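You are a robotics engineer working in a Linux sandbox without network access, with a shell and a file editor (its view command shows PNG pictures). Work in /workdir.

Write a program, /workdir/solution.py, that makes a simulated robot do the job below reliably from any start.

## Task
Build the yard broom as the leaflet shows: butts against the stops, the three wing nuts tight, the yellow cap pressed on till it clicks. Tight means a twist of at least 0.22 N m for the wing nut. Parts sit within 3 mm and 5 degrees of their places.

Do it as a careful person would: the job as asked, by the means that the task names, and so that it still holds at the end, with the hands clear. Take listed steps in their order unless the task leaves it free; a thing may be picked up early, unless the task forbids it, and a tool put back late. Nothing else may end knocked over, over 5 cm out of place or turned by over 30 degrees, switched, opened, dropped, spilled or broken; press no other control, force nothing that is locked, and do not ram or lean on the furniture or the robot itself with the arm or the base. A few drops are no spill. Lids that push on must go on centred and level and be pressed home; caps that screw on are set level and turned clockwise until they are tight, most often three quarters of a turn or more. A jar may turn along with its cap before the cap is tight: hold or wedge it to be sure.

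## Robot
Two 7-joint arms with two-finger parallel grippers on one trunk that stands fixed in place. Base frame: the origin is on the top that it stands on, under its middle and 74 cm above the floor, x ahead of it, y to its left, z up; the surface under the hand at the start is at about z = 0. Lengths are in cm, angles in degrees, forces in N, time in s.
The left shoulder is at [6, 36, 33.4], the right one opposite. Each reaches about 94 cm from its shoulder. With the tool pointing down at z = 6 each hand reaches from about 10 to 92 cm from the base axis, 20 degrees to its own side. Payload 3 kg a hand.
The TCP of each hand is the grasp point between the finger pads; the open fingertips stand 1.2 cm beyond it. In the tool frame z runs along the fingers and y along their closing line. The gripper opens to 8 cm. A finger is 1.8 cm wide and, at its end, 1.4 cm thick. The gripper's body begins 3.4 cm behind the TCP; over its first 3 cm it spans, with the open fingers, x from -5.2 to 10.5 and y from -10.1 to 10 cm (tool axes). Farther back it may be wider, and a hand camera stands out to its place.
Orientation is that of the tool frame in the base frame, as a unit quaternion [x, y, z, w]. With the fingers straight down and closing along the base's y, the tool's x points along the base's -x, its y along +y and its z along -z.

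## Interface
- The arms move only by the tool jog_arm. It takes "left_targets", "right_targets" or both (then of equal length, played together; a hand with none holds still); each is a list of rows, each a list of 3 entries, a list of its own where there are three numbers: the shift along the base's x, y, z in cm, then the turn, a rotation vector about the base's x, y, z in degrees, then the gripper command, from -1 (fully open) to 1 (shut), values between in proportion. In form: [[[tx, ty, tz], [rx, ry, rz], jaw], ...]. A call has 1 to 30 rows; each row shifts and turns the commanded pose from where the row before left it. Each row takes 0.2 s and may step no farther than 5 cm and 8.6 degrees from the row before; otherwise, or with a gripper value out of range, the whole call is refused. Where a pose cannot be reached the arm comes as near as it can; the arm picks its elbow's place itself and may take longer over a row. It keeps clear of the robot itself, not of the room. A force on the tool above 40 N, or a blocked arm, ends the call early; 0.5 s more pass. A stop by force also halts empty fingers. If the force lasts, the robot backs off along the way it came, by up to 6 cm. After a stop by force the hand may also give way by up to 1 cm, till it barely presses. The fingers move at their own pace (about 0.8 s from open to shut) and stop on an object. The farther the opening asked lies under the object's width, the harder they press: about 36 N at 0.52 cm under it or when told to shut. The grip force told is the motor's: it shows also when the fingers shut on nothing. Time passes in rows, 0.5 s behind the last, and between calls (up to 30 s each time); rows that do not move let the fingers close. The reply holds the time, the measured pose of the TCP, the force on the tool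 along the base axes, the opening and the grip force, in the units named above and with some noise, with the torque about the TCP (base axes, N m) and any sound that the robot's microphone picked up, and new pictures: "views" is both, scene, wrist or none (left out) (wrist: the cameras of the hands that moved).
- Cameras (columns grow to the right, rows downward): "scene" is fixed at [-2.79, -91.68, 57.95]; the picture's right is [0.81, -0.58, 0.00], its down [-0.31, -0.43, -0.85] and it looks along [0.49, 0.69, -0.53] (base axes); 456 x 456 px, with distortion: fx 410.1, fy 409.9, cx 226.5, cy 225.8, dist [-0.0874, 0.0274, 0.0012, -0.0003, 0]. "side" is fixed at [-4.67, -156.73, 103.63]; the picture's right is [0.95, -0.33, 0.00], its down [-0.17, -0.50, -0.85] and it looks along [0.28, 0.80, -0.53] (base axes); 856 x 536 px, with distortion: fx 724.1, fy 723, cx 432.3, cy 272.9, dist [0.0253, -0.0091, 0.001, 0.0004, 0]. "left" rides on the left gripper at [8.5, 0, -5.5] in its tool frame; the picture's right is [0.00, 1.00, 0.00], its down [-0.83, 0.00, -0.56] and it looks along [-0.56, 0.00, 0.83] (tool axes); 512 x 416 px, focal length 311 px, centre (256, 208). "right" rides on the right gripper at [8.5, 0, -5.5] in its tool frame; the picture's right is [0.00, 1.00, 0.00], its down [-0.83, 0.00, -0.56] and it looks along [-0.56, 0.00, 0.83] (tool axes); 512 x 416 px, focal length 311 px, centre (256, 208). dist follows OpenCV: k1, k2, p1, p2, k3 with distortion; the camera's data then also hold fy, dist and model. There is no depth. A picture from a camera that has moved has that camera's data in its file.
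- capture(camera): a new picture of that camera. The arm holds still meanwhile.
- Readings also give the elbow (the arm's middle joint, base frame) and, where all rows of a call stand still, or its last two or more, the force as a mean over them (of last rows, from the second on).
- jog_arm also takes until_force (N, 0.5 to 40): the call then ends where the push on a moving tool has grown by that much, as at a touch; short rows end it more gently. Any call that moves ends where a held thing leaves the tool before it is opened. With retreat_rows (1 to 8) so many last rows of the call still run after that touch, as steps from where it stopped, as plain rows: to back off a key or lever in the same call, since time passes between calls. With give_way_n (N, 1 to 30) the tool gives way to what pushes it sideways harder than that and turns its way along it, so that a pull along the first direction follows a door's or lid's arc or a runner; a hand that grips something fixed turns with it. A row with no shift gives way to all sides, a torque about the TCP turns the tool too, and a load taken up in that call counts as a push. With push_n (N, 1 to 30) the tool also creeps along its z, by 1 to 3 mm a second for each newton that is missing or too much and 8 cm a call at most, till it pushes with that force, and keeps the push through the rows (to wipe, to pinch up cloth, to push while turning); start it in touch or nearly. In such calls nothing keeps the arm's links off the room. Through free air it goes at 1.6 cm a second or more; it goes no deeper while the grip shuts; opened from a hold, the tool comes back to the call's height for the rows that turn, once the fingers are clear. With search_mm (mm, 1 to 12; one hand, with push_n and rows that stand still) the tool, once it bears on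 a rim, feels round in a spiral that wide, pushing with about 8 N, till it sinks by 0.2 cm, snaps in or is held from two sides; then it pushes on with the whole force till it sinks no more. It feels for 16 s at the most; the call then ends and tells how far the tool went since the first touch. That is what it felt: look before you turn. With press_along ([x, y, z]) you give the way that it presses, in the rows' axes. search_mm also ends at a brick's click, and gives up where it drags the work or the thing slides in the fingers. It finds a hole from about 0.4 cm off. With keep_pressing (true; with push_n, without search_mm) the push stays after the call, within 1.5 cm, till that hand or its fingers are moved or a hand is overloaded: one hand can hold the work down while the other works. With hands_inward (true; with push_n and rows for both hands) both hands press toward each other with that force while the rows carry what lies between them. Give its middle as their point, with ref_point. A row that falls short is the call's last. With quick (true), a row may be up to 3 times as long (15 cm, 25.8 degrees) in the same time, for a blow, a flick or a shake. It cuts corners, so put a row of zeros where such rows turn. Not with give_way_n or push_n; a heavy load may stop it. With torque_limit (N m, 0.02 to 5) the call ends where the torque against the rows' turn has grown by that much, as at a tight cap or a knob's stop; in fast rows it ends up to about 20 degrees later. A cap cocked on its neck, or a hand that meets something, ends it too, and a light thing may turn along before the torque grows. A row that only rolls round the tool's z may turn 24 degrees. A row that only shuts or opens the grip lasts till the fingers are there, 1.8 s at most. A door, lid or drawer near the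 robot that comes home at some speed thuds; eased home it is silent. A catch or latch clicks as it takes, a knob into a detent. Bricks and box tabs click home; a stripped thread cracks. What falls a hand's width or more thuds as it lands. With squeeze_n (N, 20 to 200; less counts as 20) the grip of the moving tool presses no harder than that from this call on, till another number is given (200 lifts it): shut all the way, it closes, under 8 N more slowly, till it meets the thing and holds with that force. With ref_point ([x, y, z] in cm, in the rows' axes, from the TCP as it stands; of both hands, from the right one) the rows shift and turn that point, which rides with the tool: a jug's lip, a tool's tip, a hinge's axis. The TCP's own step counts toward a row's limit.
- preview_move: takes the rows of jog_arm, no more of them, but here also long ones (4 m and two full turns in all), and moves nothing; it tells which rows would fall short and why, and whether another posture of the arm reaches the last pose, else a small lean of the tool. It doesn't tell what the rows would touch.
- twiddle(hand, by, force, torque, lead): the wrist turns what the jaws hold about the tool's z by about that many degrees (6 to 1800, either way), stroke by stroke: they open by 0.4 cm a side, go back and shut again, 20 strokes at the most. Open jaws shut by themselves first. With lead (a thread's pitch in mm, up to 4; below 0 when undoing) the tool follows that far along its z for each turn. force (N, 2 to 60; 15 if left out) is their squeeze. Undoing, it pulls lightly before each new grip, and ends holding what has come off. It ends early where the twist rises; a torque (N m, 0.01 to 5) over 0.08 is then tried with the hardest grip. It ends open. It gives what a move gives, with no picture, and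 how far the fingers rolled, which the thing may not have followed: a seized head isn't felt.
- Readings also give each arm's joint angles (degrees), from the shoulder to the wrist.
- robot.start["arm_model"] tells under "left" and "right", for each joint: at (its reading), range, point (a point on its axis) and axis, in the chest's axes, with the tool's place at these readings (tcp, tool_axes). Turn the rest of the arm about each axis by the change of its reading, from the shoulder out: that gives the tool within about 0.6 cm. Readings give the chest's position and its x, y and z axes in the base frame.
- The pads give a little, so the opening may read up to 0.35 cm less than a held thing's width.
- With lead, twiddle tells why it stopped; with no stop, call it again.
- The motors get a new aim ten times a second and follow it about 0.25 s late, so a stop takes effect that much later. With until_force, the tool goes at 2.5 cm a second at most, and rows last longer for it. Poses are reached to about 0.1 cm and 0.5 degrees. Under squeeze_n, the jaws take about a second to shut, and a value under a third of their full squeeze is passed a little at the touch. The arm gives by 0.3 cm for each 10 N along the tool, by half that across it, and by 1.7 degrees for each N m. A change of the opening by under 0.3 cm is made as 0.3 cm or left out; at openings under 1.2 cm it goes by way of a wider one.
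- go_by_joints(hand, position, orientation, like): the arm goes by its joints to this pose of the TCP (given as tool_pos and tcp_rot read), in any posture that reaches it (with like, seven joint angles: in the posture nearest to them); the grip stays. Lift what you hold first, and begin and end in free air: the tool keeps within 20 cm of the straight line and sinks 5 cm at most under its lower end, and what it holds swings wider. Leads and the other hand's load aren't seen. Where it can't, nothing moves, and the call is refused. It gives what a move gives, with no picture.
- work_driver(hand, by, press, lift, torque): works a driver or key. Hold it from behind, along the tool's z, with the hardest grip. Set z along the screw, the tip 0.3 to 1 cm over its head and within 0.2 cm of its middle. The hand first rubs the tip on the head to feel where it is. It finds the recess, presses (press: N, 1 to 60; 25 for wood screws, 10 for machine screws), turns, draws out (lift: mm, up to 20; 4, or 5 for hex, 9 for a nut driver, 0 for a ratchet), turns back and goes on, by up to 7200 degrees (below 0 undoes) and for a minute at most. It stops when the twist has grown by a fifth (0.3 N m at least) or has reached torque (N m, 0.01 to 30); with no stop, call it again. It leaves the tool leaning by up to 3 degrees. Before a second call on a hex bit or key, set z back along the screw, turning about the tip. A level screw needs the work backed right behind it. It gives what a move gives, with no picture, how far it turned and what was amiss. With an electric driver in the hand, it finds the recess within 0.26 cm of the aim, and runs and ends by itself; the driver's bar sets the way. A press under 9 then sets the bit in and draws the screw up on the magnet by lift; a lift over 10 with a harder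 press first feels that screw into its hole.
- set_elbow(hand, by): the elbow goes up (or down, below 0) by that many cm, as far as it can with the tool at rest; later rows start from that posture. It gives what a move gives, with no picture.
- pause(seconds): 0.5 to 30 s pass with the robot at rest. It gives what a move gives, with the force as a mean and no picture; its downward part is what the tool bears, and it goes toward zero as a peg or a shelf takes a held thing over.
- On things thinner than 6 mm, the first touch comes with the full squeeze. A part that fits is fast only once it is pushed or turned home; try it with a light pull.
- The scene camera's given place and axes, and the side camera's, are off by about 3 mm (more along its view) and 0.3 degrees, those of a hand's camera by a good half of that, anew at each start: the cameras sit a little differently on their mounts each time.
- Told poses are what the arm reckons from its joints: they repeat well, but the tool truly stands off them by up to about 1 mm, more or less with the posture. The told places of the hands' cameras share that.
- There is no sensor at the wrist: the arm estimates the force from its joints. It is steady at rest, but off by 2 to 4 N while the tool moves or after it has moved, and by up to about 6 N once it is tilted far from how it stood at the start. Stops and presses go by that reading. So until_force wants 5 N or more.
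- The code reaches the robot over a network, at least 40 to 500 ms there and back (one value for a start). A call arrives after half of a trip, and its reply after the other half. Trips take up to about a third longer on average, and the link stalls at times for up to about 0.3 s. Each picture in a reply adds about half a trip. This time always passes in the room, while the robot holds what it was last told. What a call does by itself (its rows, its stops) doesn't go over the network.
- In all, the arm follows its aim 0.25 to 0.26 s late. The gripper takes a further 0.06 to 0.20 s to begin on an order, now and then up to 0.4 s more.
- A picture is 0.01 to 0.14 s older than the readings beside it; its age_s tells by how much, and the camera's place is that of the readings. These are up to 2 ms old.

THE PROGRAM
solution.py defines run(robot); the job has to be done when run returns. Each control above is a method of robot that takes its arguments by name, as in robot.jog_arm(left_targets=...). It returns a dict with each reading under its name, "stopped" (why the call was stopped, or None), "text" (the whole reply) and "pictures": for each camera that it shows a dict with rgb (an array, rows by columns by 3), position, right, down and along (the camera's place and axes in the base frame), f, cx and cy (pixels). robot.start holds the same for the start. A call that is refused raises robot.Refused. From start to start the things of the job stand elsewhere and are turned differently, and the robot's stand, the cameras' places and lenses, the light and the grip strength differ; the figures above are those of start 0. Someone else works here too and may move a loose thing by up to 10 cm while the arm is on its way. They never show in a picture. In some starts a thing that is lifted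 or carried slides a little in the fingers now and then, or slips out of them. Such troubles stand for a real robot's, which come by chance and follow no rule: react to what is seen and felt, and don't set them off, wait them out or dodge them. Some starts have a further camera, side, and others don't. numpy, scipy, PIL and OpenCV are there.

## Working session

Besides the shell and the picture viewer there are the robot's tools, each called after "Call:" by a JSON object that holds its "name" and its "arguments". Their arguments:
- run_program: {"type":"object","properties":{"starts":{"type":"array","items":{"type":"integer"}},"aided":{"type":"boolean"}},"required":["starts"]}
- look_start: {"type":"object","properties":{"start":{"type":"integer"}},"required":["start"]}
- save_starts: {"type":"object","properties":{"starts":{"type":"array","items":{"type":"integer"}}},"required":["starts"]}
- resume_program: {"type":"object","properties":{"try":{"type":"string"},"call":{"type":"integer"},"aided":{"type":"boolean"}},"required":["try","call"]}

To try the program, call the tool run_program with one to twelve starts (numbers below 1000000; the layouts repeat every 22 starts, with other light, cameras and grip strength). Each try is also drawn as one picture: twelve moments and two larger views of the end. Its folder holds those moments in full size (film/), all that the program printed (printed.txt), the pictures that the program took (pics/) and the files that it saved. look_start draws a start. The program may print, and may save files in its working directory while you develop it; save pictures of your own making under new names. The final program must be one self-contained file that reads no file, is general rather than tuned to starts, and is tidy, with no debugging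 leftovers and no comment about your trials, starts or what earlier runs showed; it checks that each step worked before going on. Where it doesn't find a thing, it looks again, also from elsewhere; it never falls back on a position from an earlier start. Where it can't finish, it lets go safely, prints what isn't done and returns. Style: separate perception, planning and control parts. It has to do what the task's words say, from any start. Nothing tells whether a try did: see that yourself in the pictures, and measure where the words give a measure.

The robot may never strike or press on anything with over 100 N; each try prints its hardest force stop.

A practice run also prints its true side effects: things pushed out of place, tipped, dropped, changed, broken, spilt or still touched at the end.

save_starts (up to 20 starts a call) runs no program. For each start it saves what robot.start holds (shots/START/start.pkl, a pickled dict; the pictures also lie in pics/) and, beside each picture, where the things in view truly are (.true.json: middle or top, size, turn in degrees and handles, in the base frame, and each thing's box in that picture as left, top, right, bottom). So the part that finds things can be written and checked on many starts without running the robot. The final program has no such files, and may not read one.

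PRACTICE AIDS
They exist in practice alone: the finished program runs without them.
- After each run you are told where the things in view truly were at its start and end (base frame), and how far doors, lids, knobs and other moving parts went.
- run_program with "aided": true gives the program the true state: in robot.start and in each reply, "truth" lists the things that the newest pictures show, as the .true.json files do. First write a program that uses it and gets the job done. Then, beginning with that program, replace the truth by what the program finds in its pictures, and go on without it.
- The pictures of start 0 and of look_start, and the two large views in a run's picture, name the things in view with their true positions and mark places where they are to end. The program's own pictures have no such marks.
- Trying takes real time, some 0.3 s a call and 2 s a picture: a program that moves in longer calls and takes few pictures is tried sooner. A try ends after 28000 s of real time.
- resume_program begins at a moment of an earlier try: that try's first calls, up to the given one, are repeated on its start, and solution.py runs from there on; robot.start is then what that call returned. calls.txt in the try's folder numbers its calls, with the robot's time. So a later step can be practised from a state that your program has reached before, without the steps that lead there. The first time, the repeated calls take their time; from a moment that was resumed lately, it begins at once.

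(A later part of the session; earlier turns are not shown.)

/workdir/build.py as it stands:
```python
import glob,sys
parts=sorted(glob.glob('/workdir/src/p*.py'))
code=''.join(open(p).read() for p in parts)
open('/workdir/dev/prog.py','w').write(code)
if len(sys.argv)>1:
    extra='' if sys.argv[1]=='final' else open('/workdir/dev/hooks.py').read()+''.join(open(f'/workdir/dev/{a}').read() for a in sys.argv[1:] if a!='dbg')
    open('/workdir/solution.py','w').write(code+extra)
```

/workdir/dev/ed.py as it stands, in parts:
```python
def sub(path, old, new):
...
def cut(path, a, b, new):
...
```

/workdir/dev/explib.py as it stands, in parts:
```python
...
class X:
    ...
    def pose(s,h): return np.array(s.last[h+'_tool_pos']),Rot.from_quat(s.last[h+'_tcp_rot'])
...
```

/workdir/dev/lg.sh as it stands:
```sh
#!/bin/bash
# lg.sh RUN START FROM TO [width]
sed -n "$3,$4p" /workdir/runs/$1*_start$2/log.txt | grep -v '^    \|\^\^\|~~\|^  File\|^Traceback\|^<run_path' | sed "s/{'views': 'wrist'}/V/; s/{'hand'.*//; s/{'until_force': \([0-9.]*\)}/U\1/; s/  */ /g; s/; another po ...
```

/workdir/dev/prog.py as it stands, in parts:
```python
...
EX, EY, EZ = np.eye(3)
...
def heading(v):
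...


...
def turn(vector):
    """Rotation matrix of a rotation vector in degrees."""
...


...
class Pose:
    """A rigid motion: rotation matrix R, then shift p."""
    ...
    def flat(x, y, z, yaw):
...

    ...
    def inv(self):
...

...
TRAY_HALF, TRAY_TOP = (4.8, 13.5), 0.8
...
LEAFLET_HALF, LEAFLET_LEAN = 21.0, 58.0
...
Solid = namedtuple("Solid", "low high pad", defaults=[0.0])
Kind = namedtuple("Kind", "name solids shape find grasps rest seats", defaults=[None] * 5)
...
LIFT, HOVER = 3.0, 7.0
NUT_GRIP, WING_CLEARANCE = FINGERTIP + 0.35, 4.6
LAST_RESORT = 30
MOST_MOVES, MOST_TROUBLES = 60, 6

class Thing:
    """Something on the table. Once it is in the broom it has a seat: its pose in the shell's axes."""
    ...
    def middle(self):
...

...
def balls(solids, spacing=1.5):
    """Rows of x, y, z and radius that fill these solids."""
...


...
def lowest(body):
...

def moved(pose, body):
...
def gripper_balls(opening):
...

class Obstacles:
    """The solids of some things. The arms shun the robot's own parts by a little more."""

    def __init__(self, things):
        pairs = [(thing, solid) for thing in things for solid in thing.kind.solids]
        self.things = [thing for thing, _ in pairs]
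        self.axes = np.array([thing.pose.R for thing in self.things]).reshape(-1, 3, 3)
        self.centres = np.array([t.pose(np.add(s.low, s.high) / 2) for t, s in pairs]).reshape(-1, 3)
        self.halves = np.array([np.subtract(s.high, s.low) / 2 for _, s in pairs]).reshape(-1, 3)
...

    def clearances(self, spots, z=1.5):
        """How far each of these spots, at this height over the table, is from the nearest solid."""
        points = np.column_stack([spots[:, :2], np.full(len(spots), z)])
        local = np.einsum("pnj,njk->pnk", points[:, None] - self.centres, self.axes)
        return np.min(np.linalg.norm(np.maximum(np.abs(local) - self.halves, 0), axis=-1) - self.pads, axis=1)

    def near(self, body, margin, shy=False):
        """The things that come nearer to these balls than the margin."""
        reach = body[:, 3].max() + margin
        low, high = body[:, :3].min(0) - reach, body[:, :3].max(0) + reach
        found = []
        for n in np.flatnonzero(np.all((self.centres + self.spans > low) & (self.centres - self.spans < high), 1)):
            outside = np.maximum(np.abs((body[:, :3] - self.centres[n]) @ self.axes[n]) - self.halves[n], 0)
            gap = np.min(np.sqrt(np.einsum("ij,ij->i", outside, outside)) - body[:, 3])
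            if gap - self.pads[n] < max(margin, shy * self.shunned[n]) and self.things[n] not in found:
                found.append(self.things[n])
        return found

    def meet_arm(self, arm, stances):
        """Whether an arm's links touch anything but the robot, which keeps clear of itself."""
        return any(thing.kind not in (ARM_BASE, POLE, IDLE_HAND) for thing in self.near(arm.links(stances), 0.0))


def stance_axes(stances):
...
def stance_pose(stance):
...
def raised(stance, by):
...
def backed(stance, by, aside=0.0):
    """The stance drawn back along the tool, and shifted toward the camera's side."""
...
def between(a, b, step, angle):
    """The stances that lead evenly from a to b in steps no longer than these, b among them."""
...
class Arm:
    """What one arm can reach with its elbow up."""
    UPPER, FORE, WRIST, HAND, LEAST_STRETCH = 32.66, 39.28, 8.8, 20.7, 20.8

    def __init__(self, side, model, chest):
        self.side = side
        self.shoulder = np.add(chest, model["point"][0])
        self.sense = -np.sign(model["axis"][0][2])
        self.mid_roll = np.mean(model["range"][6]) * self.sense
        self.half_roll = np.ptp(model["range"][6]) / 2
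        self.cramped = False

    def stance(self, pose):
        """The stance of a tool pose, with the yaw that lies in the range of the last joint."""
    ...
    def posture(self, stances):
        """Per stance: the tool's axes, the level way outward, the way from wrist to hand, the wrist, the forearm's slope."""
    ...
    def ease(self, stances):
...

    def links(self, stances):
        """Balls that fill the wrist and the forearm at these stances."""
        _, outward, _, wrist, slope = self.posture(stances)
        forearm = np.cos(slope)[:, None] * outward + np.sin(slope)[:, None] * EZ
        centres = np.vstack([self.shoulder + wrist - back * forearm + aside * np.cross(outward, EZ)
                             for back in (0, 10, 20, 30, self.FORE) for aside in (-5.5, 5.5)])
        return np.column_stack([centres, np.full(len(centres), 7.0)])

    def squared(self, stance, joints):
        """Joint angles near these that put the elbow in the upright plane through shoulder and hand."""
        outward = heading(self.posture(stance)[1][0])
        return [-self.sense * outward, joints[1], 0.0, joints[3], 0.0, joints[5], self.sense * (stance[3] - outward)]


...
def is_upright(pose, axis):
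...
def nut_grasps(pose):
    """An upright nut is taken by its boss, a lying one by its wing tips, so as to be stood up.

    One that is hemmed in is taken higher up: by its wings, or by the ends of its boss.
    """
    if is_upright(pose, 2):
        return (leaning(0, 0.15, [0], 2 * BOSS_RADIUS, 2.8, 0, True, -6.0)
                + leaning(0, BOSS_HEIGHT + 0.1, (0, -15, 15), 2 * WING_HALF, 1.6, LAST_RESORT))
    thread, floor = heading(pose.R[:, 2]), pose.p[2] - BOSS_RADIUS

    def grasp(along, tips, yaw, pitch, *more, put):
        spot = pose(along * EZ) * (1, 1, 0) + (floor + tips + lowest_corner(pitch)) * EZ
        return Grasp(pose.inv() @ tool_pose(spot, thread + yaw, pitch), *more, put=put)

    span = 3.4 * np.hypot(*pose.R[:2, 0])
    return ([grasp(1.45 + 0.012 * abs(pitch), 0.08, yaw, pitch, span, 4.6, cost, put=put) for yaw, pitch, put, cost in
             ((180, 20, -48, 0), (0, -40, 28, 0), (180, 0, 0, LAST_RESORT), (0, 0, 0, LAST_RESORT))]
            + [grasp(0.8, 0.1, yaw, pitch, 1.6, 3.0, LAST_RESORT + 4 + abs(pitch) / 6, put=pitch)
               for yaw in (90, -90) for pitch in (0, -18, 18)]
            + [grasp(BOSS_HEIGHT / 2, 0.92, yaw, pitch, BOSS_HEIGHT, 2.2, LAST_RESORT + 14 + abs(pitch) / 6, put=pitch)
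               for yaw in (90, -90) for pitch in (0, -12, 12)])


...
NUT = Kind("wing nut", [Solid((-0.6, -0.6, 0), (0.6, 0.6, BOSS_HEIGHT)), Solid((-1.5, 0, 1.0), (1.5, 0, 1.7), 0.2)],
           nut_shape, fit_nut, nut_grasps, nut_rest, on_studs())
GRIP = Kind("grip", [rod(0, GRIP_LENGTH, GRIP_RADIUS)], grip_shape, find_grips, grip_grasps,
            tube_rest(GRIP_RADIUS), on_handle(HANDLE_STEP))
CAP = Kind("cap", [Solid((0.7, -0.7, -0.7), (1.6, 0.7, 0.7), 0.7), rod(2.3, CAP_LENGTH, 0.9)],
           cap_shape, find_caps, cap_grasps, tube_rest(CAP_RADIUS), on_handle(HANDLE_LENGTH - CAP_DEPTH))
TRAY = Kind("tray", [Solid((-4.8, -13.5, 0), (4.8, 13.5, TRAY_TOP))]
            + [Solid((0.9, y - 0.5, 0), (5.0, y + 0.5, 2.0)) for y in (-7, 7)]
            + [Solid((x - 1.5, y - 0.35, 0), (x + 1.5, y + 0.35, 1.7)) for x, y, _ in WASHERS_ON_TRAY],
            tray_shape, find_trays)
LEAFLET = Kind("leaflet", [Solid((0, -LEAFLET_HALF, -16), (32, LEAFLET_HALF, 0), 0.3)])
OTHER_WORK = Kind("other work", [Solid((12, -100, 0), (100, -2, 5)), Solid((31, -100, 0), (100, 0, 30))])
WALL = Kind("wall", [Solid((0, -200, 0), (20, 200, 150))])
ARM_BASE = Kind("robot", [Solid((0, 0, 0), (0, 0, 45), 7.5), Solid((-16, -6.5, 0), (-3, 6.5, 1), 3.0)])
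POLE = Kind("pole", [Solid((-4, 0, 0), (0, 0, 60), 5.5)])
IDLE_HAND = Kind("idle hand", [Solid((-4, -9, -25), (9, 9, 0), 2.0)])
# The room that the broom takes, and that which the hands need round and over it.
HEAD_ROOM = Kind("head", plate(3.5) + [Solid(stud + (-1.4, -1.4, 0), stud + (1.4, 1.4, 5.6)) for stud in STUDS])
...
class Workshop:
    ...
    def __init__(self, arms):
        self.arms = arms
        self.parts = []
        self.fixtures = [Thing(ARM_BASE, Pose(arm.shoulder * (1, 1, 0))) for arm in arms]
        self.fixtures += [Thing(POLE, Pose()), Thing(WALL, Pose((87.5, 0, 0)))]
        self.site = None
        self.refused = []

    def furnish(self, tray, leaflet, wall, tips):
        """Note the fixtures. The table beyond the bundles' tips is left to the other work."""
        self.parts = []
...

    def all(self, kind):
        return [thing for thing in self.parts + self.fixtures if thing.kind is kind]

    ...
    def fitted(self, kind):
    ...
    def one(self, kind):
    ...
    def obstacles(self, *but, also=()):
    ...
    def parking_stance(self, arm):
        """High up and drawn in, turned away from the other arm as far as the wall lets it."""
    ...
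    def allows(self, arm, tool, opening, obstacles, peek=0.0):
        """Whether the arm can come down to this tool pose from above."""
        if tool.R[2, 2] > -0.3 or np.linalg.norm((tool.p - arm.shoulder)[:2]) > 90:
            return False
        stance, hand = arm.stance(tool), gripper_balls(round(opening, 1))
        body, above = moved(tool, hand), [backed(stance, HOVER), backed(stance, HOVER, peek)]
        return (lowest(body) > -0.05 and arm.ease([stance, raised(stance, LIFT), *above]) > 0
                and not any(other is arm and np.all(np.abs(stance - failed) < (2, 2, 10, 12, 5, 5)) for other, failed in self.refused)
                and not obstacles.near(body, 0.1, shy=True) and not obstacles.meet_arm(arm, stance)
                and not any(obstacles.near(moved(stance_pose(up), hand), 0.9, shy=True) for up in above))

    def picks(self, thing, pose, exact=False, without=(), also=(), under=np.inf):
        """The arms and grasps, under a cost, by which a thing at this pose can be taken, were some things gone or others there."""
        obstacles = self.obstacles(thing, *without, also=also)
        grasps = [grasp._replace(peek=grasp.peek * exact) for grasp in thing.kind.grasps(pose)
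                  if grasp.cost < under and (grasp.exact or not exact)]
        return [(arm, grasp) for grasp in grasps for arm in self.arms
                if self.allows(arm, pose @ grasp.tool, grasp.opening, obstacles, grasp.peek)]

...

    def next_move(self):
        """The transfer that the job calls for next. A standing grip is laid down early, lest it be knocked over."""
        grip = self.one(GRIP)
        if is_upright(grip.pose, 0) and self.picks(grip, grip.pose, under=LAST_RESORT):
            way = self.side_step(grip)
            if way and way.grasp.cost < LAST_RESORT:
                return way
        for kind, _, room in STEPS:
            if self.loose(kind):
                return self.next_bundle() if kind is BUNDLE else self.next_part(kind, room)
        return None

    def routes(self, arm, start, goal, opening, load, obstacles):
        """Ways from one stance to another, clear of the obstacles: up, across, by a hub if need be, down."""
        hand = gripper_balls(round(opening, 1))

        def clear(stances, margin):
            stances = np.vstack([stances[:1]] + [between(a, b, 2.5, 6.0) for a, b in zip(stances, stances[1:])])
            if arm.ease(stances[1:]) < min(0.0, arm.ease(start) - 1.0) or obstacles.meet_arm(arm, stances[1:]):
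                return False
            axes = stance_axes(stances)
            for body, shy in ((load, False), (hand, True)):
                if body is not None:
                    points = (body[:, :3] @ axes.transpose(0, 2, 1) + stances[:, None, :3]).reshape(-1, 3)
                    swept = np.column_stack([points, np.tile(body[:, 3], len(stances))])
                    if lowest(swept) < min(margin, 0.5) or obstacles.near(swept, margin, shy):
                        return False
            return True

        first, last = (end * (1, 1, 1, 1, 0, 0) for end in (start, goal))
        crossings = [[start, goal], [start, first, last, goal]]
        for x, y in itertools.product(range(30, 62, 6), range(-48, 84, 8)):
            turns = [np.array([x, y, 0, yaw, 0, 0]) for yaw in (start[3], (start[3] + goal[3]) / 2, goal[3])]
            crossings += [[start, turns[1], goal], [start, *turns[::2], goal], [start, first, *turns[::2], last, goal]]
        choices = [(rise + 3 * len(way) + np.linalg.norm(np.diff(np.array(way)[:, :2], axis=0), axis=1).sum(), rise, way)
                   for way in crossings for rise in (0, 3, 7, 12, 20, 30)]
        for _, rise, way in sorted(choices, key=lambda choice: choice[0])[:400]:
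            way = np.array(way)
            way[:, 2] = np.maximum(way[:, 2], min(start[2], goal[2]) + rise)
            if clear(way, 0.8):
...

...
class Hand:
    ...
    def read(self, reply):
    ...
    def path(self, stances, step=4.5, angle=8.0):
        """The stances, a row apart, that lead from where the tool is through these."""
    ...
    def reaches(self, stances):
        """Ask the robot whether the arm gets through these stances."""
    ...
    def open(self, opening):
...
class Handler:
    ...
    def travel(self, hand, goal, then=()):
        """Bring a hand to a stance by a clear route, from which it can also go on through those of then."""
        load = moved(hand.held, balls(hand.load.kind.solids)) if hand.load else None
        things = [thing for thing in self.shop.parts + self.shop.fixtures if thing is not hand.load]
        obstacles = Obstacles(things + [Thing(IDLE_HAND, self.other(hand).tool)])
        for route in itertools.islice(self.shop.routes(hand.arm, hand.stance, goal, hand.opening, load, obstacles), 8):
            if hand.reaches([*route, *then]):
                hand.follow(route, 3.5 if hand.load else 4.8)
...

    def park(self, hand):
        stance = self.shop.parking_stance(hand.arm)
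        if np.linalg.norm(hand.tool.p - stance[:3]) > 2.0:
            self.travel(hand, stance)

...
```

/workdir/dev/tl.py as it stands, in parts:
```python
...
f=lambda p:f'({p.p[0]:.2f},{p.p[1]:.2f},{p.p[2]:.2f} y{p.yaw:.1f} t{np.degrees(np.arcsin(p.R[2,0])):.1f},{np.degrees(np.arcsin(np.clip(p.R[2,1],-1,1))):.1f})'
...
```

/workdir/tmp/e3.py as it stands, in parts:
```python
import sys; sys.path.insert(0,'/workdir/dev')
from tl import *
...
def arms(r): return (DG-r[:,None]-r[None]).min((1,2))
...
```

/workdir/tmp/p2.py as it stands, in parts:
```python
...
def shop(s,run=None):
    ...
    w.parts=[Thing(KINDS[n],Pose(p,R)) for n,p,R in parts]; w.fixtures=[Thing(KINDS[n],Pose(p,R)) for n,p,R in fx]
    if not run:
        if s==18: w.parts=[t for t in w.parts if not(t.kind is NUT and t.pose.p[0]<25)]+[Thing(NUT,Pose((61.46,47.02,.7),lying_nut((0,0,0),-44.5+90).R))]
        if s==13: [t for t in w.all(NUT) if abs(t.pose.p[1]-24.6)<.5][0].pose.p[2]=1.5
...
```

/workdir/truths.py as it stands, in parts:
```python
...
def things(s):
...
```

```bash
cd /workdir; cp -r src tmp/src_ctx8; cat dev/ed.py
cat > tmp/ed1.py <<'E'
import sys; sys.path.insert(0,'/workdir/dev')
from ed import *
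cut('p40','class Obstacles:','    def clearances(','''def gap_between(body, other):
    """The least distance between two sets of balls."""
    a, b = body.reshape(-1, 1, 4), other.reshape(1, -1, 4)
    return np.min(np.linalg.norm(a[..., :3] - b[..., :3], axis=-1) - a[..., 3] - b[..., 3])


class Obstacles:
    """The solids of some things."""

    def __init__(self, things):
        pairs = [(thing, solid) for thing in things for solid in thing.kind.solids]
        self.things = [thing for thing, _ in pairs]
        self.axes = np.array([thing.pose.R for thing in self.things]).reshape(-1, 3, 3)
        self.centres = np.array([t.pose(np.add(s.low, s.high) / 2) for t, s in pairs]).reshape(-1, 3)
        self.halves = np.array([np.subtract(s.high, s.low) / 2 for _, s in pairs]).reshape(-1, 3)
        self.pads = np.array([solid.pad for _, solid in pairs])
        self.spans = np.einsum("nij,nj->ni", np.abs(self.axes), self.halves) + self.pads[:, None]

''')
sub('p40','def near(self, body, margin, shy=False):','def near(self, body, margin):')
sub('p40','if gap - self.pads[n] < max(margin, shy * self.shunned[n]) and','if gap - self.pads[n] < margin and')
sub('p40','''robot, which keeps clear of itself."""
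        return any(thing.kind not in (ARM_BASE, POLE, IDLE_HAND) for''','''robot, which keeps clear of itself."""
        return any(thing.kind not in (ARM_BASE, POLE) for''')
sub('p40','''        self.cramped = False

    def stance''','''        self.cramped, self.parking = False, None

    def stance''')
cut('p40','    def links(self, stances):','    def squared(','''    def forearm(self, stances):
        """Per stance: the tool's axes, the level way outward, and five points from the wrist to the elbow."""
        axes, outward, _, wrist, slope = self.posture(stances)
        along = np.cos(slope)[:, None] * outward + np.sin(slope)[:, None] * EZ
        return axes, outward, (self.shoulder + wrist)[:, None] - np.linspace(0, self.FORE, 5)[:, None] * along[:, None]

    def links(self, stances):
        """Balls that fill the wrist and the forearm at these stances."""
        _, outward, points = self.forearm(stances)
        centres = np.vstack([points + aside * np.cross(outward, EZ)[:, None] for aside in (-5.5, 5.5)]).reshape(-1, 3)
        return np.column_stack([centres, np.full(len(centres), 7.0)])

    def bulk(self, stances):
        """Per stance, balls from the fingers to the elbow, as wide as the robot keeps its other parts from them."""
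        axes, _, points = self.forearm(stances)
        hand = self.HAND_BULK[:, :3] @ axes.transpose(0, 2, 1) + np.atleast_2d(stances)[:, None, :3]
        radii = np.tile(np.r_[self.HAND_BULK[:, 3], 8.5, 8, 8, 8, 8.8], (len(hand), 1))
        return np.dstack([np.hstack([hand, points]), radii])

    def barrier(self, stance):
        """Balls round all that the other arm must keep from while this one is at a stance."""
        bulk, = self.bulk(stance)
        return np.vstack([bulk, [(*self.shoulder + share * (bulk[-1, :3] - self.shoulder), 11.3) for share in (0.33, 0.66)],
                          [(*self.shoulder[:2], z, radius) for z, radius in ((3, 12), (11, 12), (self.shoulder[2], 14.3))],
                          [(-0.6, 0, z, 6.0) for z in (2, 10)]])

    def passes(self, stances, barrier, margin=1.5):
        return gap_between(self.bulk(stances), barrier) > margin

''')
sub('p40','''LEAST_STRETCH = 32.66, 39.28, 8.8, 20.7, 20.8
''','''LEAST_STRETCH = 32.66, 39.28, 8.8, 20.7, 20.8
    HAND_BULK = np.array([(0, 0, -1, 2.6), (9.2, 0, -6.6, 1.0), (0, -7, -6.9, 2.3), (0, 7, -6.9, 2.3), (0, 0, -6.9, 2.3),
                          (0, 0, -14, 5.5), (0, 0, -20.7, 4.9)])
''')
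sub('p40','''IDLE_HAND = Kind("idle hand", [Solid((-4, -9, -25), (9, 9, 0), 2.0)])
''','')
cut('p40','        self.parts = []\n        for arm in self.arms:\n            arm.cramped','    def all(self, kind):','''        self.parts = []
        self.fixtures[4:] = [Thing(TRAY, tray), Thing(LEAFLET, leaflet @ Pose(R=turn(-LEAFLET_LEAN * EY))),
                             Thing(WALL, Pose.flat(0, wall, 0, 90)), Thing(OTHER_WORK, Pose((tips - 3.5) * EY))]
        for arm, other in zip(self.arms, self.arms[::-1]):
            arm.cramped, arm.parking = wall - arm.shoulder[1] < 42, self.parking_stance(arm)
            self.barriers[other] = arm.barrier(arm.parking)

''')
sub('p40','''        self.refused = []
''','''        self.barriers, self.refused = {}, []
''')
cut('p40','        body, above = moved(tool, hand), [backed','    def picks(','''        body, above = moved(tool, hand), [backed(stance, HOVER), backed(stance, HOVER, peek)]
        way = np.array([stance, raised(stance, LIFT), *above])
        return (lowest(body) > -0.05 and arm.ease(way) > 0 and not obstacles.near(body, 0.1)
                and not any(other is arm and np.all(np.abs(stance - failed) < (2, 2, 10, 12, 5, 5)) for other, failed in self.refused)
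                and not obstacles.meet_arm(arm, stance) and arm.passes(way, self.barriers[arm])
                and not any(obstacles.near(moved(stance_pose(up), hand), 0.9) for up in above))

''')
cut('p40','    def routes(self','        first, last = (end','''    def routes(self, arm, start, goal, opening, load, obstacles, barrier):
        """Ways from one stance to another, clear of the obstacles and the other arm: up, across, by a hub if need be, down."""
        hand = gripper_balls(round(opening, 1))
        leeway = min(1.5, gap_between(arm.bulk(np.array([start, goal])), barrier) - 0.3)

        def clear(stances, margin):
            stances = np.vstack([stances[:1]] + [between(a, b, 2.5, 6.0) for a, b in zip(stances, stances[1:])])
            if (arm.ease(stances[1:]) < min(0.0, arm.ease(start) - 1.0) or not arm.passes(stances, barrier, leeway)
                    or obstacles.meet_arm(arm, stances[1:])):
                return False
            axes = stance_axes(stances)
            for body in [hand] if load is None else [load, hand]:
                points = (body[:, :3] @ axes.transpose(0, 2, 1) + stances[:, None, :3]).reshape(-1, 3)
                swept = np.column_stack([points, np.tile(body[:, 3], len(stances))])
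                if (lowest(swept) < min(margin, 0.5) or obstacles.near(swept, margin)
                        or body is load and gap_between(swept, barrier[:len(arm.HAND_BULK)]) < 2.0):
                    return False
            return True

''')
cut('p60','        things = [thing for thing in self.shop.parts + self.shop.fixtures if thing is not hand.load]','            if hand.reaches(','''        other = self.other(hand)
        routes = self.shop.routes(hand.arm, hand.stance, goal, hand.opening, load, self.shop.obstacles(hand.load),
                                  other.arm.barrier(other.stance))
        for route in itertools.islice(routes, 8):
''')
sub('p60','''        stance = self.shop.parking_stance(hand.arm)
        if np.linalg.norm(hand.tool.p - stance[:3]) > 2.0:
            self.travel(hand, stance)''','''        if np.linalg.norm(hand.tool.p - hand.arm.parking[:3]) > 2.0:
            self.travel(hand, hand.arm.parking)''')
E
python3 tmp/ed1.py
python3 - <<'E'
s=open('/workdir/tmp/p2.py').read()
s=s.replace("    if not run:\n","    wall=w.all(WALL)[-1].pose.p[1]\n    for arm,other in zip(w.arms,w.arms[::-1]):\n        arm.cramped,arm.parking=wall-arm.shoulder[1]<42,w.parking_stance(arm); w.barriers[other]=arm.barrier(arm.parking)\n    if not run:\n")
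open('/workdir/tmp/p2.py','w').write(s)
E
python3 build.py; (VERB=1 python3 tmp/p2.py 0 1 2 3 4 5 6 7 8 9 10 > tmp/pa.txt 2>&1 & VERB=1 python3 tmp/p2.py 11 12 13 14 15 16 17 18 19 20 21 > tmp/pb.txt 2>&1; wait); cat tmp/pa.txt tmp/pb.txt | tr -d '\n' | sed 's/start/\nstart/g; s/  */ /g; s/ site//g' | cut -c1-330
```

```text
def sub(path, old, new):
    path='/workdir/src/'+[f for f in __import__('os').listdir('/workdir/src') if f.startswith(path)][0]
    s=open(path).read()
    assert s.count(old)==1, (path, s.count(old), old[:60])
    open(path,'w').write(s.replace(old,new))
def cut(path, a, b, new):
    path='/workdir/src/'+[f for f in __import__('os').listdir('/workdir/src') if f.startswith(path)][0]
    s=open(path).read()
    assert s.count(a)==1, (path, s.count(a), a)
    i=s.index(a); j=s.index(b,i+1) if b else len(s)
    open(path,'w').write(s[:i]+new+s[j:])

start 0 tray (54,4,3) (33,0,-82) -5.3 0.1 | 4 (33,-2,-70) -5.0 0.4 | 6 (36,2,-86) -5.0 -0.2 | 0 -> (36,2,-86) 26
start 1 tray (51,45,-2) (40,26,86) 0.3 the wing nut cannot be moved | 6 (45,18,102) 3.3 the handle cannot be moved | 0 (41,16,90) 3.8 11.0 | 4 (41,24,102) 4.3 11.5 | 4 (32,16,82) 5.0 20.2 | 2 -> (41,16,90) 35
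start 2 tray (53,29,2) (32,8,74) -5.5 -0.1 | 0 (42,8,94) -5.5 -0.7 | 0 (36,8,82) -5.2 -0.4 | 8 -> (42,8,94) 23
start 3 tray (50,38,8) (40,16,94) -3.7 2.9 | 8 (35,16,86) -2.2 5.0 | 8 (43,16,106) -0.0 the handle cannot be moved | 0 (35,20,90) 2.0 8.0 | 0 -> (40,16,94) 34
start 4 tray (52,35,-1) (38,16,86) -4.6 0.8 | 6 (36,18,78) -2.1 2.7 | 6 (33,16,86) -0.4 5.6 | 6 -> (38,16,86) 19
start 5 tray (54,23,0) (34,10,82) -5.9 -1.1 | 0 (34,8,70) -5.6 -0.2 | 0 (38,8,78) -5.0 -0.2 | 2 -> (34,10,82) 23
start 6 tray (54,8,-12) (33,0,-62) -5.3 -1.1 | 2 (32,-2,-78) -4.7 0.7 | 8 (35,6,54) -4.7 the bundle cannot be moved | 2 (33,4,62) -4.4 1.0 | 2 -> (33,0,-62) 27
start 7 tray (52,14,-3) (33,-2,-74) -5.7 -0.3 | 4 (32,10,78) -5.3 0.7 | 0 (32,12,66) -5.1 0.3 | 0 -> (33,-2,-74) 27
start 8 tray (54,35,1) (39,18,90) -4.2 0.6 | 4 (34,16,78) -2.4 3.0 | 4 (43,16,86) -2.3 2.5 | 4 -> (39,18,90) 21
start 9 tray (53,34,4) (39,16,94) -4.6 -1.0 | 8 (38,18,82) -2.5 0.5 | 0 (34,18,86) -1.9 1.7 | 0 -> (39,16,94) 15
start 10 tray (45,14,1) (40,-16,134) 7.8 16.8 | 0 (40,-16,-34) 8.4 18.0 | 2 (39,-12,102) 8.5 the handle cannot be moved | 4 (36,-8,98) 10.7 19.7 | 6 -> (40,-16,134) 47
start 11 tray (49,7,3) (31,-2,-62) -5.0 0.4 | 6 (31,2,66) -4.7 1.9 | 6 (31,-10,-74) -4.0 1.4 | 6 -> (31,-2,-62) 26
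start 12 tray (53,5,-0) (34,8,50) -5.3 the grip cannot be moved | (33,0,-82) -5.0 the grip cannot be moved | 4 (35,2,-58) -5.0 the grip cannot be moved | 4 (32,2,74) -4.1 the grip cannot be moved | 4 (33,4,62) -4.1 the grip cannot be moved | 4 (34,-2,-70) -3.7 the grip cannot be moved | 4 (31,-2,-62) -3.7 the grip cannot be move
start 13 tray (55,37,9) (42,16,90) -4.9 1.1 | 0 (41,20,86) -4.1 3.1 | 8 (43,18,102) -2.9 2.5 | 6 -> (42,16,90) 30
start 14 tray (53,35,-0) (39,16,94) -3.2 1.6 | 6 (37,18,78) -2.8 1.4 | 6 (34,16,86) 1.0 6.4 | 6 -> (37,18,78) 24
start 15 tray (56,15,-3) (36,2,-86) -5.7 -0.3 | 8 (33,10,74) -5.5 -1.3 | 6 (38,4,-54) -5.4 -2.4 | 8 -> (38,4,-54) 19
start 16 tray (53,45,0) (41,26,86) -0.6 6.6 | 4 (44,16,90) 1.8 11.4 | 0 (37,16,90) 2.1 12.3 | 4 -> (41,26,86) 30
start 17 tray (56,37,8) (42,18,90) -6.5 the cap cannot be moved | 6 (44,16,98) -4.5 the cap cannot be moved | 2 (39,20,78) -3.4 the cap cannot be moved | 6 (39,24,86) -2.5 the cap cannot be moved | 6 (39,16,86) -2.2 the cap cannot be moved | 6 (40,20,102) -0.6 the cap cannot be moved | 8 (34,18,86) -0.5 the cap cannot be moved |
start 18 tray (49,46,1) (37,16,90) 1.1 the wing nut cannot be moved | 6 (42,16,94) 3.8 the shell cannot be moved | 8 (39,26,94) 4.4 the wing nut cannot be moved | 6 (41,22,94) 5.0 the handle cannot be moved | 8 (44,18,106) 5.0 the handle cannot be moved | 8 (34,18,86) 7.8 the wing nut cannot be moved | 4 (43,22,110) 8.3 the wing
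start 19 tray (53,35,0) (39,16,94) -3.4 2.6 | 4 (34,16,78) -2.3 3.7 | 4 (38,20,78) -1.3 4.1 | 4 -> (39,16,94) 26
start 20 tray (52,46,-2) (40,26,94) -2.2 10.0 | 0 (40,16,94) 2.8 the bundle cannot be moved | 0 (44,18,106) 4.0 the bundle cannot be moved | 0 (42,22,90) 4.3 the bundle cannot be moved | 0 (43,24,102) 4.7 the handle cannot be moved | 0 (39,28,82) 4.8 18.2 | 2 (36,16,86) 6.2 the bundle cannot be moved | 2 (41,20,102) 6.3 the bund
start 21 tray (54,36,-5) (41,16,90) -5.2 the wing nut cannot be moved | 0 (38,18,78) -3.4 the wing nut cannot be moved | 6 (37,16,94) -3.3 the wing nut cannot be moved | 6 (34,18,86) -2.5 the wing nut cannot be moved | 2 (38,22,82) -1.0 the wing nut cannot be moved | 0 (38,12,78) -0.2 the wing nut cannot be moved | 6 (43,14,98) 
```

```bash
cd /workdir; cat > tmp/e4.py <<'E'
import sys; sys.path.insert(0,'/workdir/tmp')
from p2 import *
for s,kind in ((12,GRIP),(17,CAP),(18,NUT),(21,NUT)):
    w=shop(s); print('start',s,'tray',f(w.one(TRAY).pose),'leaflet',w.one(LEAFLET).pose.p, 'park', w.arms[0].parking)
    for t in w.all(kind):
        pk=w.picks(t,t.pose)
        print('  ',t.pose.p,'up' if is_upright(t.pose,2 if kind is NUT else 0) else 'lying', 'thread %.0f'%heading(t.pose.R[:,2]) ,len(pk),sorted({(a.side,g.cost) for a,g in pk})[:6], 'in tray', w.one(TRAY).pose.inv()(t.middle))
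        if kind is not NUT:
            b=dict(w.barriers)
            for a in w.arms: w.barriers[a]=b[a]+(0,0,500,0)
            for a,g in w.picks(t,t.pose)[:40:4]:
                st=a.stance(t.pose@g.tool); way=np.array([st,raised(st,3),backed(st,7)])
                B=a.bulk(way).reshape(-1,1,4); d=np.linalg.norm(B[...,:3]-b[a][:,:3],axis=-1)-B[...,3]-b[a][:,3]; i,j=np.unravel_index(d.argmin(),d.shape)
                print('     ',a.side,g.cost,st.round(),d.min().round(1),i%12,j)
E
python3 tmp/e4.py
```

```text
start 12 tray (53.02,4.59,-0.01 y-0.0 t0.0,0.0) leaflet [ 66.444 -15.635  -0.   ] park [38.   36.01 42.    0.    0.    0.  ]
   [  5.949 -15.25    0.   ] up thread 180 0 [] in tray [-47.067 -19.843   5.506]
      left 30 [  6. -15.  10.   0.  -0.   0.] 0.3 2 16
      left 30 [   6.  -15.   10. -240.   -0.    0.] 1.1 5 16
      left 30 [   6.  -15.   10. -180.   -0.    0.] 0.3 3 16
      left 30 [  6. -15.  10. -90.  -0.   0.] 1.1 5 16
start 17 tray (55.54,36.76,-0.00 y8.5 t0.0,0.0) leaflet [66.036 25.188  0.002] park [26.569 60.523 42.    50.     0.     0.   ]
   [23.532 26.115  1.398] lying thread 0 0 [] in tray [-33.881  -7.931   1.401]
start 18 tray (48.94,45.84,0.01 y0.9 t0.0,0.0) leaflet [65.825 34.771  0.001] park [26.569 60.523 42.    50.     0.     0.   ]
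   [46.459 33.819  0.808] up thread 0 8 [('left', 0.0), ('left', 30.0), ('left', 31.5)] in tray [ -2.663 -11.976   1.7  ]
   [57.869 35.863  0.7  ] lying thread -78 12 [('left', 30), ('left', 34.0), ('left', 37.0), ('left', 44.0), ('left', 46.0)] in tray [  8.956 -10.993   0.692]
   [61.46 47.02  0.7 ] lying thread 46 0 [] in tray [13.182  1.622  0.692]
start 21 tray (54.47,36.09,0.00 y-4.9 t0.0,0.0) leaflet [64.801 24.419  0.001] park [26.569 60.523 42.    50.     0.     0.   ]
   [47.385 24.558  0.   ] up thread 0 10 [('left', 30.0), ('left', 31.5), ('right', 30.0), ('right', 31.5)] in tray [ -6.071 -12.096   0.898]
   [39.423 37.333  0.706] lying thread -61 12 [('left', 30), ('left', 34.0), ('left', 37.0), ('left', 44.0), ('left', 46.0), ('right', 0)] in tray [-14.594  -0.795   0.705]
   [53.466 29.182  1.507] lying thread -163 0 [] in tray [-1.242 -7.302  1.508]
```

```bash
cd /workdir; cat > tmp/e4.py <<'E'
import sys; sys.path.insert(0,'/workdir/tmp')
from p2 import *
def why(w,t):
    ob=w.obstacles(t)
    for g in t.kind.grasps(t.pose)[:16]:
        o=[]
        for arm in w.arms:
            tool=t.pose@g.tool; st=arm.stance(tool); hand=gripper_balls(round(g.opening,1)); way=np.array([st,raised(st,3),backed(st,7)])
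            o.append(f"{arm.side[0]} low{lowest(moved(tool,hand)):.2f} ease{arm.ease(way):.1f} gap{gap_between(arm.bulk(way),w.barriers[arm]):.1f} {[x.kind.name for x in ob.near(moved(tool,hand),.1)]}{[x.kind.name for x in ob.near(moved(stance_pose(way[2]),hand),.9)]} {ob.meet_arm(arm,st)*1}")
        print('   ',g.cost,st.round(),*o)
if __name__=='__main__':
    w=shop(17); why(w,w.one(CAP))
    w=shop(21); why(w,w.all(NUT)[2]); print([(t.kind.name,t.middle.round(1)) for t in w.parts if np.linalg.norm(t.middle-w.all(NUT)[2].middle)<9])
E
python3 tmp/e4.py
```

```text
    0 [ 23.  25.   2. 262.  -0.   0.] l low0.35 ease-8.3 gap21.6 ['grip']['grip'] 0 r low0.35 ease3.9 gap0.3 ['grip']['grip'] 0
    0 [23. 25.  2. 82. -0.  0.] l low0.35 ease-8.3 gap20.6 ['grip']['grip'] 0 r low0.35 ease7.2 gap0.3 ['grip']['grip'] 0
    0 [52. 29.  2. 17. 20.  0.] l low0.89 ease-4.2 gap33.7 ['tray'][] 0 r low0.89 ease2.7 gap15.2 ['tray'][] 0
    0 [ 52.  29.   2. 197. -40.   0.] l low0.89 ease-27.6 gap27.3 ['tray'][] 1 r low0.89 ease-7.7 gap13.5 ['tray'][] 0
    30 [52. 29.  2. 17. -0.  0.] l low0.89 ease7.2 gap40.3 ['tray'][] 0 r low0.89 ease-2.0 gap19.5 ['tray'][] 0
    30 [ 52.  29.   2. 197.  -0.   0.] l low0.89 ease7.2 gap40.3 ['tray'][] 0 r low0.89 ease-2.0 gap19.5 ['tray'][] 0
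    34.0 [ 53.  29.   2. -73.  -0.   0.] l low0.91 ease7.2 gap40.9 ['tray'][] 0 r low0.91 ease-3.6 gap18.2 ['tray'][] 0
    37.0 [ 53.  29.   2. -73. -18.   0.] l low0.91 ease2.1 gap40.0 ['clamp bar', 'tray'][] 0 r low0.91 ease-4.6 gap23.5 ['clamp bar', 'tray'][] 0
    37.0 [ 53.  29.   2. -73.  18.  -0.] l low0.91 ease-0.0 gap41.8 ['clamp bar', 'tray'][] 0 r low0.91 ease-7.4 gap14.9 ['clamp bar', 'tray'][] 0
    34.0 [ 53.  29.   2. 107.  -0.   0.] l low0.91 ease-0.6 gap40.9 ['tray'][] 0 r low0.91 ease-2.5 gap18.2 ['tray'][] 0
    37.0 [ 53.  29.   2. 107. -18.   0.] l low0.91 ease-1.1 gap41.8 ['clamp bar', 'tray'][] 0 r low0.91 ease-7.4 gap14.9 ['clamp bar', 'tray'][] 0
    37.0 [ 53.  29.   2. 107.  18.   0.] l low0.91 ease-4.7 gap40.0 ['clamp bar', 'tray'][] 0 r low0.91 ease0.7 gap23.5 ['clamp bar', 'tray'][] 0
    44.0 [ 53.  29.   3. -73.  -0.   0.] l low1.73 ease7.2 gap41.4 ['tray'][] 0 r low1.73 ease-3.6 gap18.5 ['tray'][] 0
    46.0 [ 53.  29.   3. -73. -12.  -0.] l low1.73 ease3.7 gap40.8 ['tray'][] 0 r low1.73 ease-4.3 gap22.6 ['tray'][] 0
    46.0 [ 53.  29.   3. -73.  12.  -0.] l low1.73 ease3.4 gap42.0 ['clamp bar', 'tray'][] 0 r low1.73 ease-5.7 gap16.8 ['clamp bar', 'tray'][] 0
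    44.0 [ 53.  29.   3. 107.  -0.   0.] l low1.73 ease-0.6 gap41.4 ['tray'][] 0 r low1.73 ease-2.6 gap18.5 ['tray'][] 0
    46.0 [ 53.  29.   3. 107. -12.   0.] l low1.73 ease-0.9 gap42.0 ['clamp bar', 'tray'][] 0 r low1.73 ease-5.7 gap16.8 ['clamp bar', 'tray'][] 0
    46.0 [ 53.  29.   3. 107.  12.   0.] l low1.73 ease-3.4 gap40.8 ['tray'][] 0 r low1.73 ease-0.4 gap22.6 ['tray'][] 0
[('washer', array([51.9, 37.8,  1.8])), ('wing nut', array([47.4, 24.6,  0.9])), ('wing nut', array([52.6, 28.9,  1.5])), ('clamp bar', array([57.3, 35.9,  2.2]))]
```

```bash
cd /workdir; cat > tmp/ed1.py <<'E'
import sys; sys.path.insert(0,'/workdir/dev')
from ed import *
sub('p40','[Solid((-4.8, -13.5, 0), (4.8, 13.5, TRAY_TOP))]','[Solid((-4.8, -13.5, 0), (4.8, 13.5, TRAY_TOP - 0.1))]')
sub('p40','def passes(self, stances, barrier, margin=1.5):','def passes(self, stances, barrier, margin):')
sub('p40','arm.passes(way, self.barriers[arm])','arm.passes(way, self.barriers[arm], self.caution)')
sub('p40','self.barriers, self.refused = {}, []','self.barriers, self.refused, self.caution = {}, [], CAUTION')
sub('p40','leeway = min(1.5, gap_between','leeway = min(CAUTION, gap_between')
sub('p40','''LAST_RESORT = 30
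''','''# How far the plans keep an arm from the rest of the robot: as a rule, and where nothing else will do.
CAUTION, DARING = 1.5, -1.5
LAST_RESORT = 30
''')
cut('p40','    def next_move(self):','        grip = self.one(GRIP)','''    def next_move(self):
        """The transfer that the job calls for next; None when all is fitted."""
        try:
            self.caution = CAUTION
            return self.plan_move()
        except Trouble:
            self.caution = DARING
            return self.plan_move()

    def plan_move(self):
        """A standing grip is laid down early, lest it be knocked over; else the leaflet sets the order."""
''')
sub('p40','''             ((180, 20, -48, 0), (0, -40, 28, 0), (180, 0, 0, LAST_RESORT), (0, 0, 0, LAST_RESORT))]
''','''             ((180, 20, -48, 0), (0, -40, 28, 0), (180, 0, 0, LAST_RESORT), (0, 0, 0, LAST_RESORT))]
            + [grasp(1.45, 0.08, yaw + askew, 0, span, 4.6, LAST_RESORT + 10, put=0) for yaw in (0, 180) for askew in (-18, 18)]
''')
E
python3 tmp/ed1.py; python3 build.py; (VERB=200 python3 tmp/p2.py 12 17 > tmp/pa.txt 2>&1 & VERB=200 python3 tmp/p2.py 18 21 > tmp/pb.txt 2>&1; wait); cat tmp/pa.txt tmp/pb.txt | cut -c1-260
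```

```text
start 12 tray (53,5,-0)
   site (34,8,50) -5.3 0.1 | gripL>68,24 gripR>50,-16 handR>52,-38 bundR>42,-32 capR>36,-24 bundL>44,-40 wingR>64,16 wingL>64,12 wingL>46,36
   site (33,0,-82) -5.0 1.0 | coveL>60,36 bundL>44,-32 bundR>48,-44 bundL>44,-38 wingR>64,16 wingL>64,12 wingL>58,24 gripL>52,-22 gripR>48,-18 capL>48,-34
   site (35,2,-58) -5.0 0.4 | coveL>50,38 bundR>48,-44 bundL>44,-38 wingR>64,16 wingL>64,12 wingL>58,24 gripL>38,-30 gripR>44,-36 capL>46,-34
  -> (34,8,50) 41
start 17 tray (56,37,8)
   site (44,18,102) -6.5 -3.5 | gripL>52,54 handL>20,4 wingL>48,32 bundL>28,-2 capR>28,4
   site (43,16,86) -6.2 the cap cannot be moved | gripL>18,6 bundL>42,-10 handL>30,70 bundL>22,-6 wingR>64,-4 wingR>22,-6
   site (42,20,90) -5.5 -1.3 | gripL>18,6 handL>30,70 bundL>24,-2 bundL>24,-2 wingL>60,10 wingL>56,56 capR>22,0
   site (47,16,94) -3.5 0.1 | gripL>18,6 bundL>42,-10 handL>30,70 wingL>34,24 bundL>26,-6 capR>28,4
  -> (44,18,102) 25
start 18 tray (49,46,1)
   site (37,16,90) 1.1 the wing nut cannot be moved | gripL>28,68 bundL>56,2 bundL>66,8 bundL>36,68 bundL>58,62 shelL>34,-6 bundL>58,4 bundR>62,4 handR>60,8 wingL>60,34 wingL>56,16
   site (42,16,94) 3.8 the wing nut cannot be moved | gripL>30,66 bundL>66,8 bundL>38,68 bundL>58,62 bundL>24,68 bundL>40,-6 capL>60,28 bundL>20,-0 bundR>20,0 wingL>60,38 wingL>50,66
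   site (39,26,94) 4.4 the wing nut cannot be moved | gripL>24,70 bundL>36,0 bundL>30,0 handL>34,74 capL>58,26 shelL>34,52 bundL>22,0 bundR>20,0 washL>58,18 wingL>60,4 wingL>60,36 wingL>46,66
   site (41,22,94) 5.0 the wing nut cannot be moved | gripL>28,68 bundL>66,8 bundL>36,66 bundL>66,64 bundL>20,66 bundL>42,-2 capL>60,28 handR>18,16 shelL>30,38 bundL>64,4 bundR>22,0 handR>20,0 wingL>60,38 wingL>50,66
   site (44,18,106) 5.0 the wing nut cannot be moved | gripL>24,70 bundL>66,8 bundL>32,70 bundL>56,62 bundL>30,2 bundL>26,80 capL>60,28 handR>18,16 shelL>34,48 shelL>48,-6 bundL>26,2 bundR>28,2 handR>22,8 wingL>60,38 wingL>40,64
   site (34,18,86) 7.8 the wing nut cannot be moved | gripL>28,68 bundL>56,2 bundL>66,8 bundL>36,68 bundL>58,62 bundL>28,-2 handL>20,70 shelL>30,36 bundR>56,10 wingL>52,12 wingL>60,34 wingL>52,14
   site (43,22,110) 8.3 the wing nut cannot be moved | gripL>40,62 bundL>56,0 bundL>66,8 bundL>30,72 bundL>30,2 bundL>14,68 handL>66,64 capL>60,28 shelL>30,34 shelR>42,0 bundR>22,8 handL>28,6 wingL>60,38 wingL>50,66
   site (40,24,106) 8.6 the wing nut cannot be moved | gripL>40,62 bundL>56,2 bundL>66,8 bundL>30,0 handL>28,72 capL>58,28 shelL>34,42 shelL>34,46 bundL>22,-0 bundR>22,8 wingL>60,38 wingL>50,66
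   site (38,20,86) 9.1 the wing nut cannot be moved | gripL>30,66 bundL>56,2 bundL>66,8 bundL>38,68 bundL>58,62 bundL>40,-6 handL>22,70 capL>56,26 shelL>30,36 shelR>28,36 bundR>60,4 wingL>56,8 wingL>60,34 wingL>50,66
   site (37,24,86) 11.1 the wing nut cannot be moved | gripL>30,66 bundL>56,2 bundL>66,8 bundL>28,-2 bundL>38,68 handL>22,72 capL>56,26 shelL>40,-0 bundR>58,4 washL>54,18 wingL>54,10 wingL>60,34 wingL>50,66
   site (30,18,82) 15.4 the wing nut cannot be moved | gripL>28,68 bundL>56,2 bundL>66,8 bundL>36,68 bundL>28,-6 handL>18,62 shelL>30,36 bundR>40,30 handL>52,4 washL>46,26 washL>46,26 wingL>48,14 wingL>60,34 wingL>48,12
  FAIL there is no room to build the broom 109
start 21 tray (54,36,-5)
   site (41,16,90) -5.2 -1.0 | gripL>72,58 handL>32,72 capL>60,18 wingR>24,12 bundR>18,-4 wingL>60,10 wingR>22,2
   site (38,18,78) -3.4 1.4 | gripL>72,58 handL>32,72 capR>56,18 wingL>52,10 bundR>56,-8 wingL>58,6 wingL>58,-6 wingR>52,-12
   site (37,16,94) -3.3 1.5 | gripL>72,58 handL>32,72 capR>44,28 wingR>20,16 bundR>18,-6 wingL>56,16 wingR>20,6 wingR>20,0
  -> (41,16,90) 23
```

```bash
cd /workdir; dev/lg.sh 033 12 722 741 150; sed -n 20,40p dev/tl.py; cat dev/show.py; grep -h SEAT runs/033_start*/log.txt | sed 's/[(,)]/ /g; s/ y/ /; s/ t/ /' | awk '{print $3,$4,$5,$6,$9}' > tmp/seat.txt; python3 -c "
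import numpy as np
a=np.loadtxt('/workdir/tmp/seat.txt'); print(len(a)); print(np.percentile(a,[0,1,5,50,95,99,100],axis=0).round(2))"
```

```text
cpu 78
 #485 821.3 R26 [ 27.36 -40.53 33.94] [43.6 -6.4 0.6] F[-0.9 0.5 -0.4] Mz0.14 w8.0 e13 
 #486 824.6 R13 [ 26.63 -60.42 42.1 ] [-49.7 0.1 -0.2] F[ 1.7 -0.9 0.8] Mz0.03 w8.0 e10 
 #488 827.1 L4 [37.89 25.25 32.57] [-6.4 -6.8 0.3] F[-0.2 -0.2 0. ] Mz0.0 w8.0 e-2 
 #489 828.9 L4 [37.94 10.9 20.16] [-15.3 -15.4 -0.2] F[ 0.2 0.9 -0.3] Mz-0.06 w8.0 e-1 
 #490 830.2 go_by_joints L0 [37.93 10.89 20.16] [-15.3 -15.4 -0.2] F[ 0.1 -0.7 0. ] Mz-0.13 w8.0 e-1 
 #491 831.6 L3 [37.87 3.82 13.9 ] [-19.6 -20.1 -0.2] F[ 1.7 -0.8 0.6] Mz-0.08 w8.0 e1 
 #492 832.6 go_by_joints L0 [37.87 3.78 13.89] [-19.4 -20.1 -0.2] F[ 1.9 -0.3 -0.9] Mz-0.02 w8.0 e1 
 #493 833.6 L1 [37.87 3.79 13.88] [-19.4 -20.1 -0.2] F[ 2. -0.4 -0.9] Mz-0.01 w8.0 e1 V 
refit shell (33.91,7.87,0.00 y50.1 t0.0,0.0) -> (33.97,7.95,-0.01 y50.2 t0.0,0.0) 0.89 203
SEAT 7.7 (0.09,-0.17,0.00 y0.2 t-0.0,0.0) 1.0
SEAT -5.5 (-0.51,-0.05,-0.00 y0.3 t0.0,-0.0) 0.75
SEAT -7.7 (0.14,-0.03,-0.00 y-0.3 t-0.0,-0.0) 0.7
SEAT 5.5 (0.23,-0.10,-0.00 y0.2 t-0.0,0.0) 0.79
SEAT 3.3 (0.28,-0.08,0.00 y0.2 t-0.0,0.0) 0.81
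SEAT 1.1 (0.19,-0.07,0.00 y0.7 t0.0,-0.0) 0.75
SEAT -1.1 (0.37,0.05,0.00 y-0.2 t0.0,0.0) 0.88
SEAT -3.3 (0.30,-0.01,0.00 y0.2 t-0.0,0.0) 0.8
TROUBLE a bundle does not lie in its groove
    u,v=view.project(p); u=np.clip(u,r,512-r); v=np.clip(v,r,416-r); return (u-r,v-r,u+r,v+r)
def survey_views(run):
    Ps=[L(run,f'sv{k}') for k in range(8)]; cams={h:Camera() for h in('left','right')}
    for h in cams: calibrate(cams[h],[P for P in Ps if P['hand']==h],8.0)
    return [View(P,cams[P['hand']],8.0) for P in Ps]
RUNS=[f'005_start{s}' for s in (1,2,3,6,7,10,12,16)]
f=lambda p:f'({p.p[0]:.2f},{p.p[1]:.2f},{p.p[2]:.2f} y{p.yaw:.1f} t{np.degrees(np.arcsin(p.R[2,0])):.1f},{np.degrees(np.arcsin(np.clip(p.R[2,1],-1,1))):.1f})'
_c={}
def closeup(name,run='004_start0'):
    P=L(run,name); h=P['hand']
    if (run,h) not in _c:
        c=Camera(); calibrate(c,[pickle.load(open(f'/workdir/shots/{run.split("start")[1]}/start.pkl','rb'))['pictures'][h]],8.0); _c[run,h]=c
    return View(P,_c[run,h],P['width'])
def V(run,n):
    run=sorted(glob.glob(f'/workdir/runs/{run}*'))[0]; P=pickle.load(open(f'{run}/v{n:04d}.pkl','rb'))
    c=Camera(); c.offset=Pose(*P['offset']); c.gains=P['gains']; v=View(P,c,P['width']); v.truth=P.get('truth'); return v
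def raw(v,gain=1.0): return np.clip(v.rgb*gain,0,255).astype(np.uint8)
import sys; sys.path.insert(0,'/workdir/dev')
from tl import *
ims=[]
for n in sys.argv[2:]:
    im=raw(V(sys.argv[1],int(n))).copy(); cv2.putText(im,n,(5,20),0,0.7,(255,255,0),2); ims.append(im)
mont(ims,min(len(ims),3 if len(ims)!=4 else 2))
177
[[-0.51 -0.21 -0.01 -1.3   0.45]
 [-0.02 -0.18  0.   -0.8   0.58]
 [-0.01 -0.12  0.   -0.6   0.64]
 [ 0.16 -0.04  0.    0.2   0.78]
 [ 0.42  0.06  0.    0.8   0.91]
 [ 0.45  0.1   0.01  1.    0.96]
 [ 0.58  0.21  0.01  1.    1.  ]]
```

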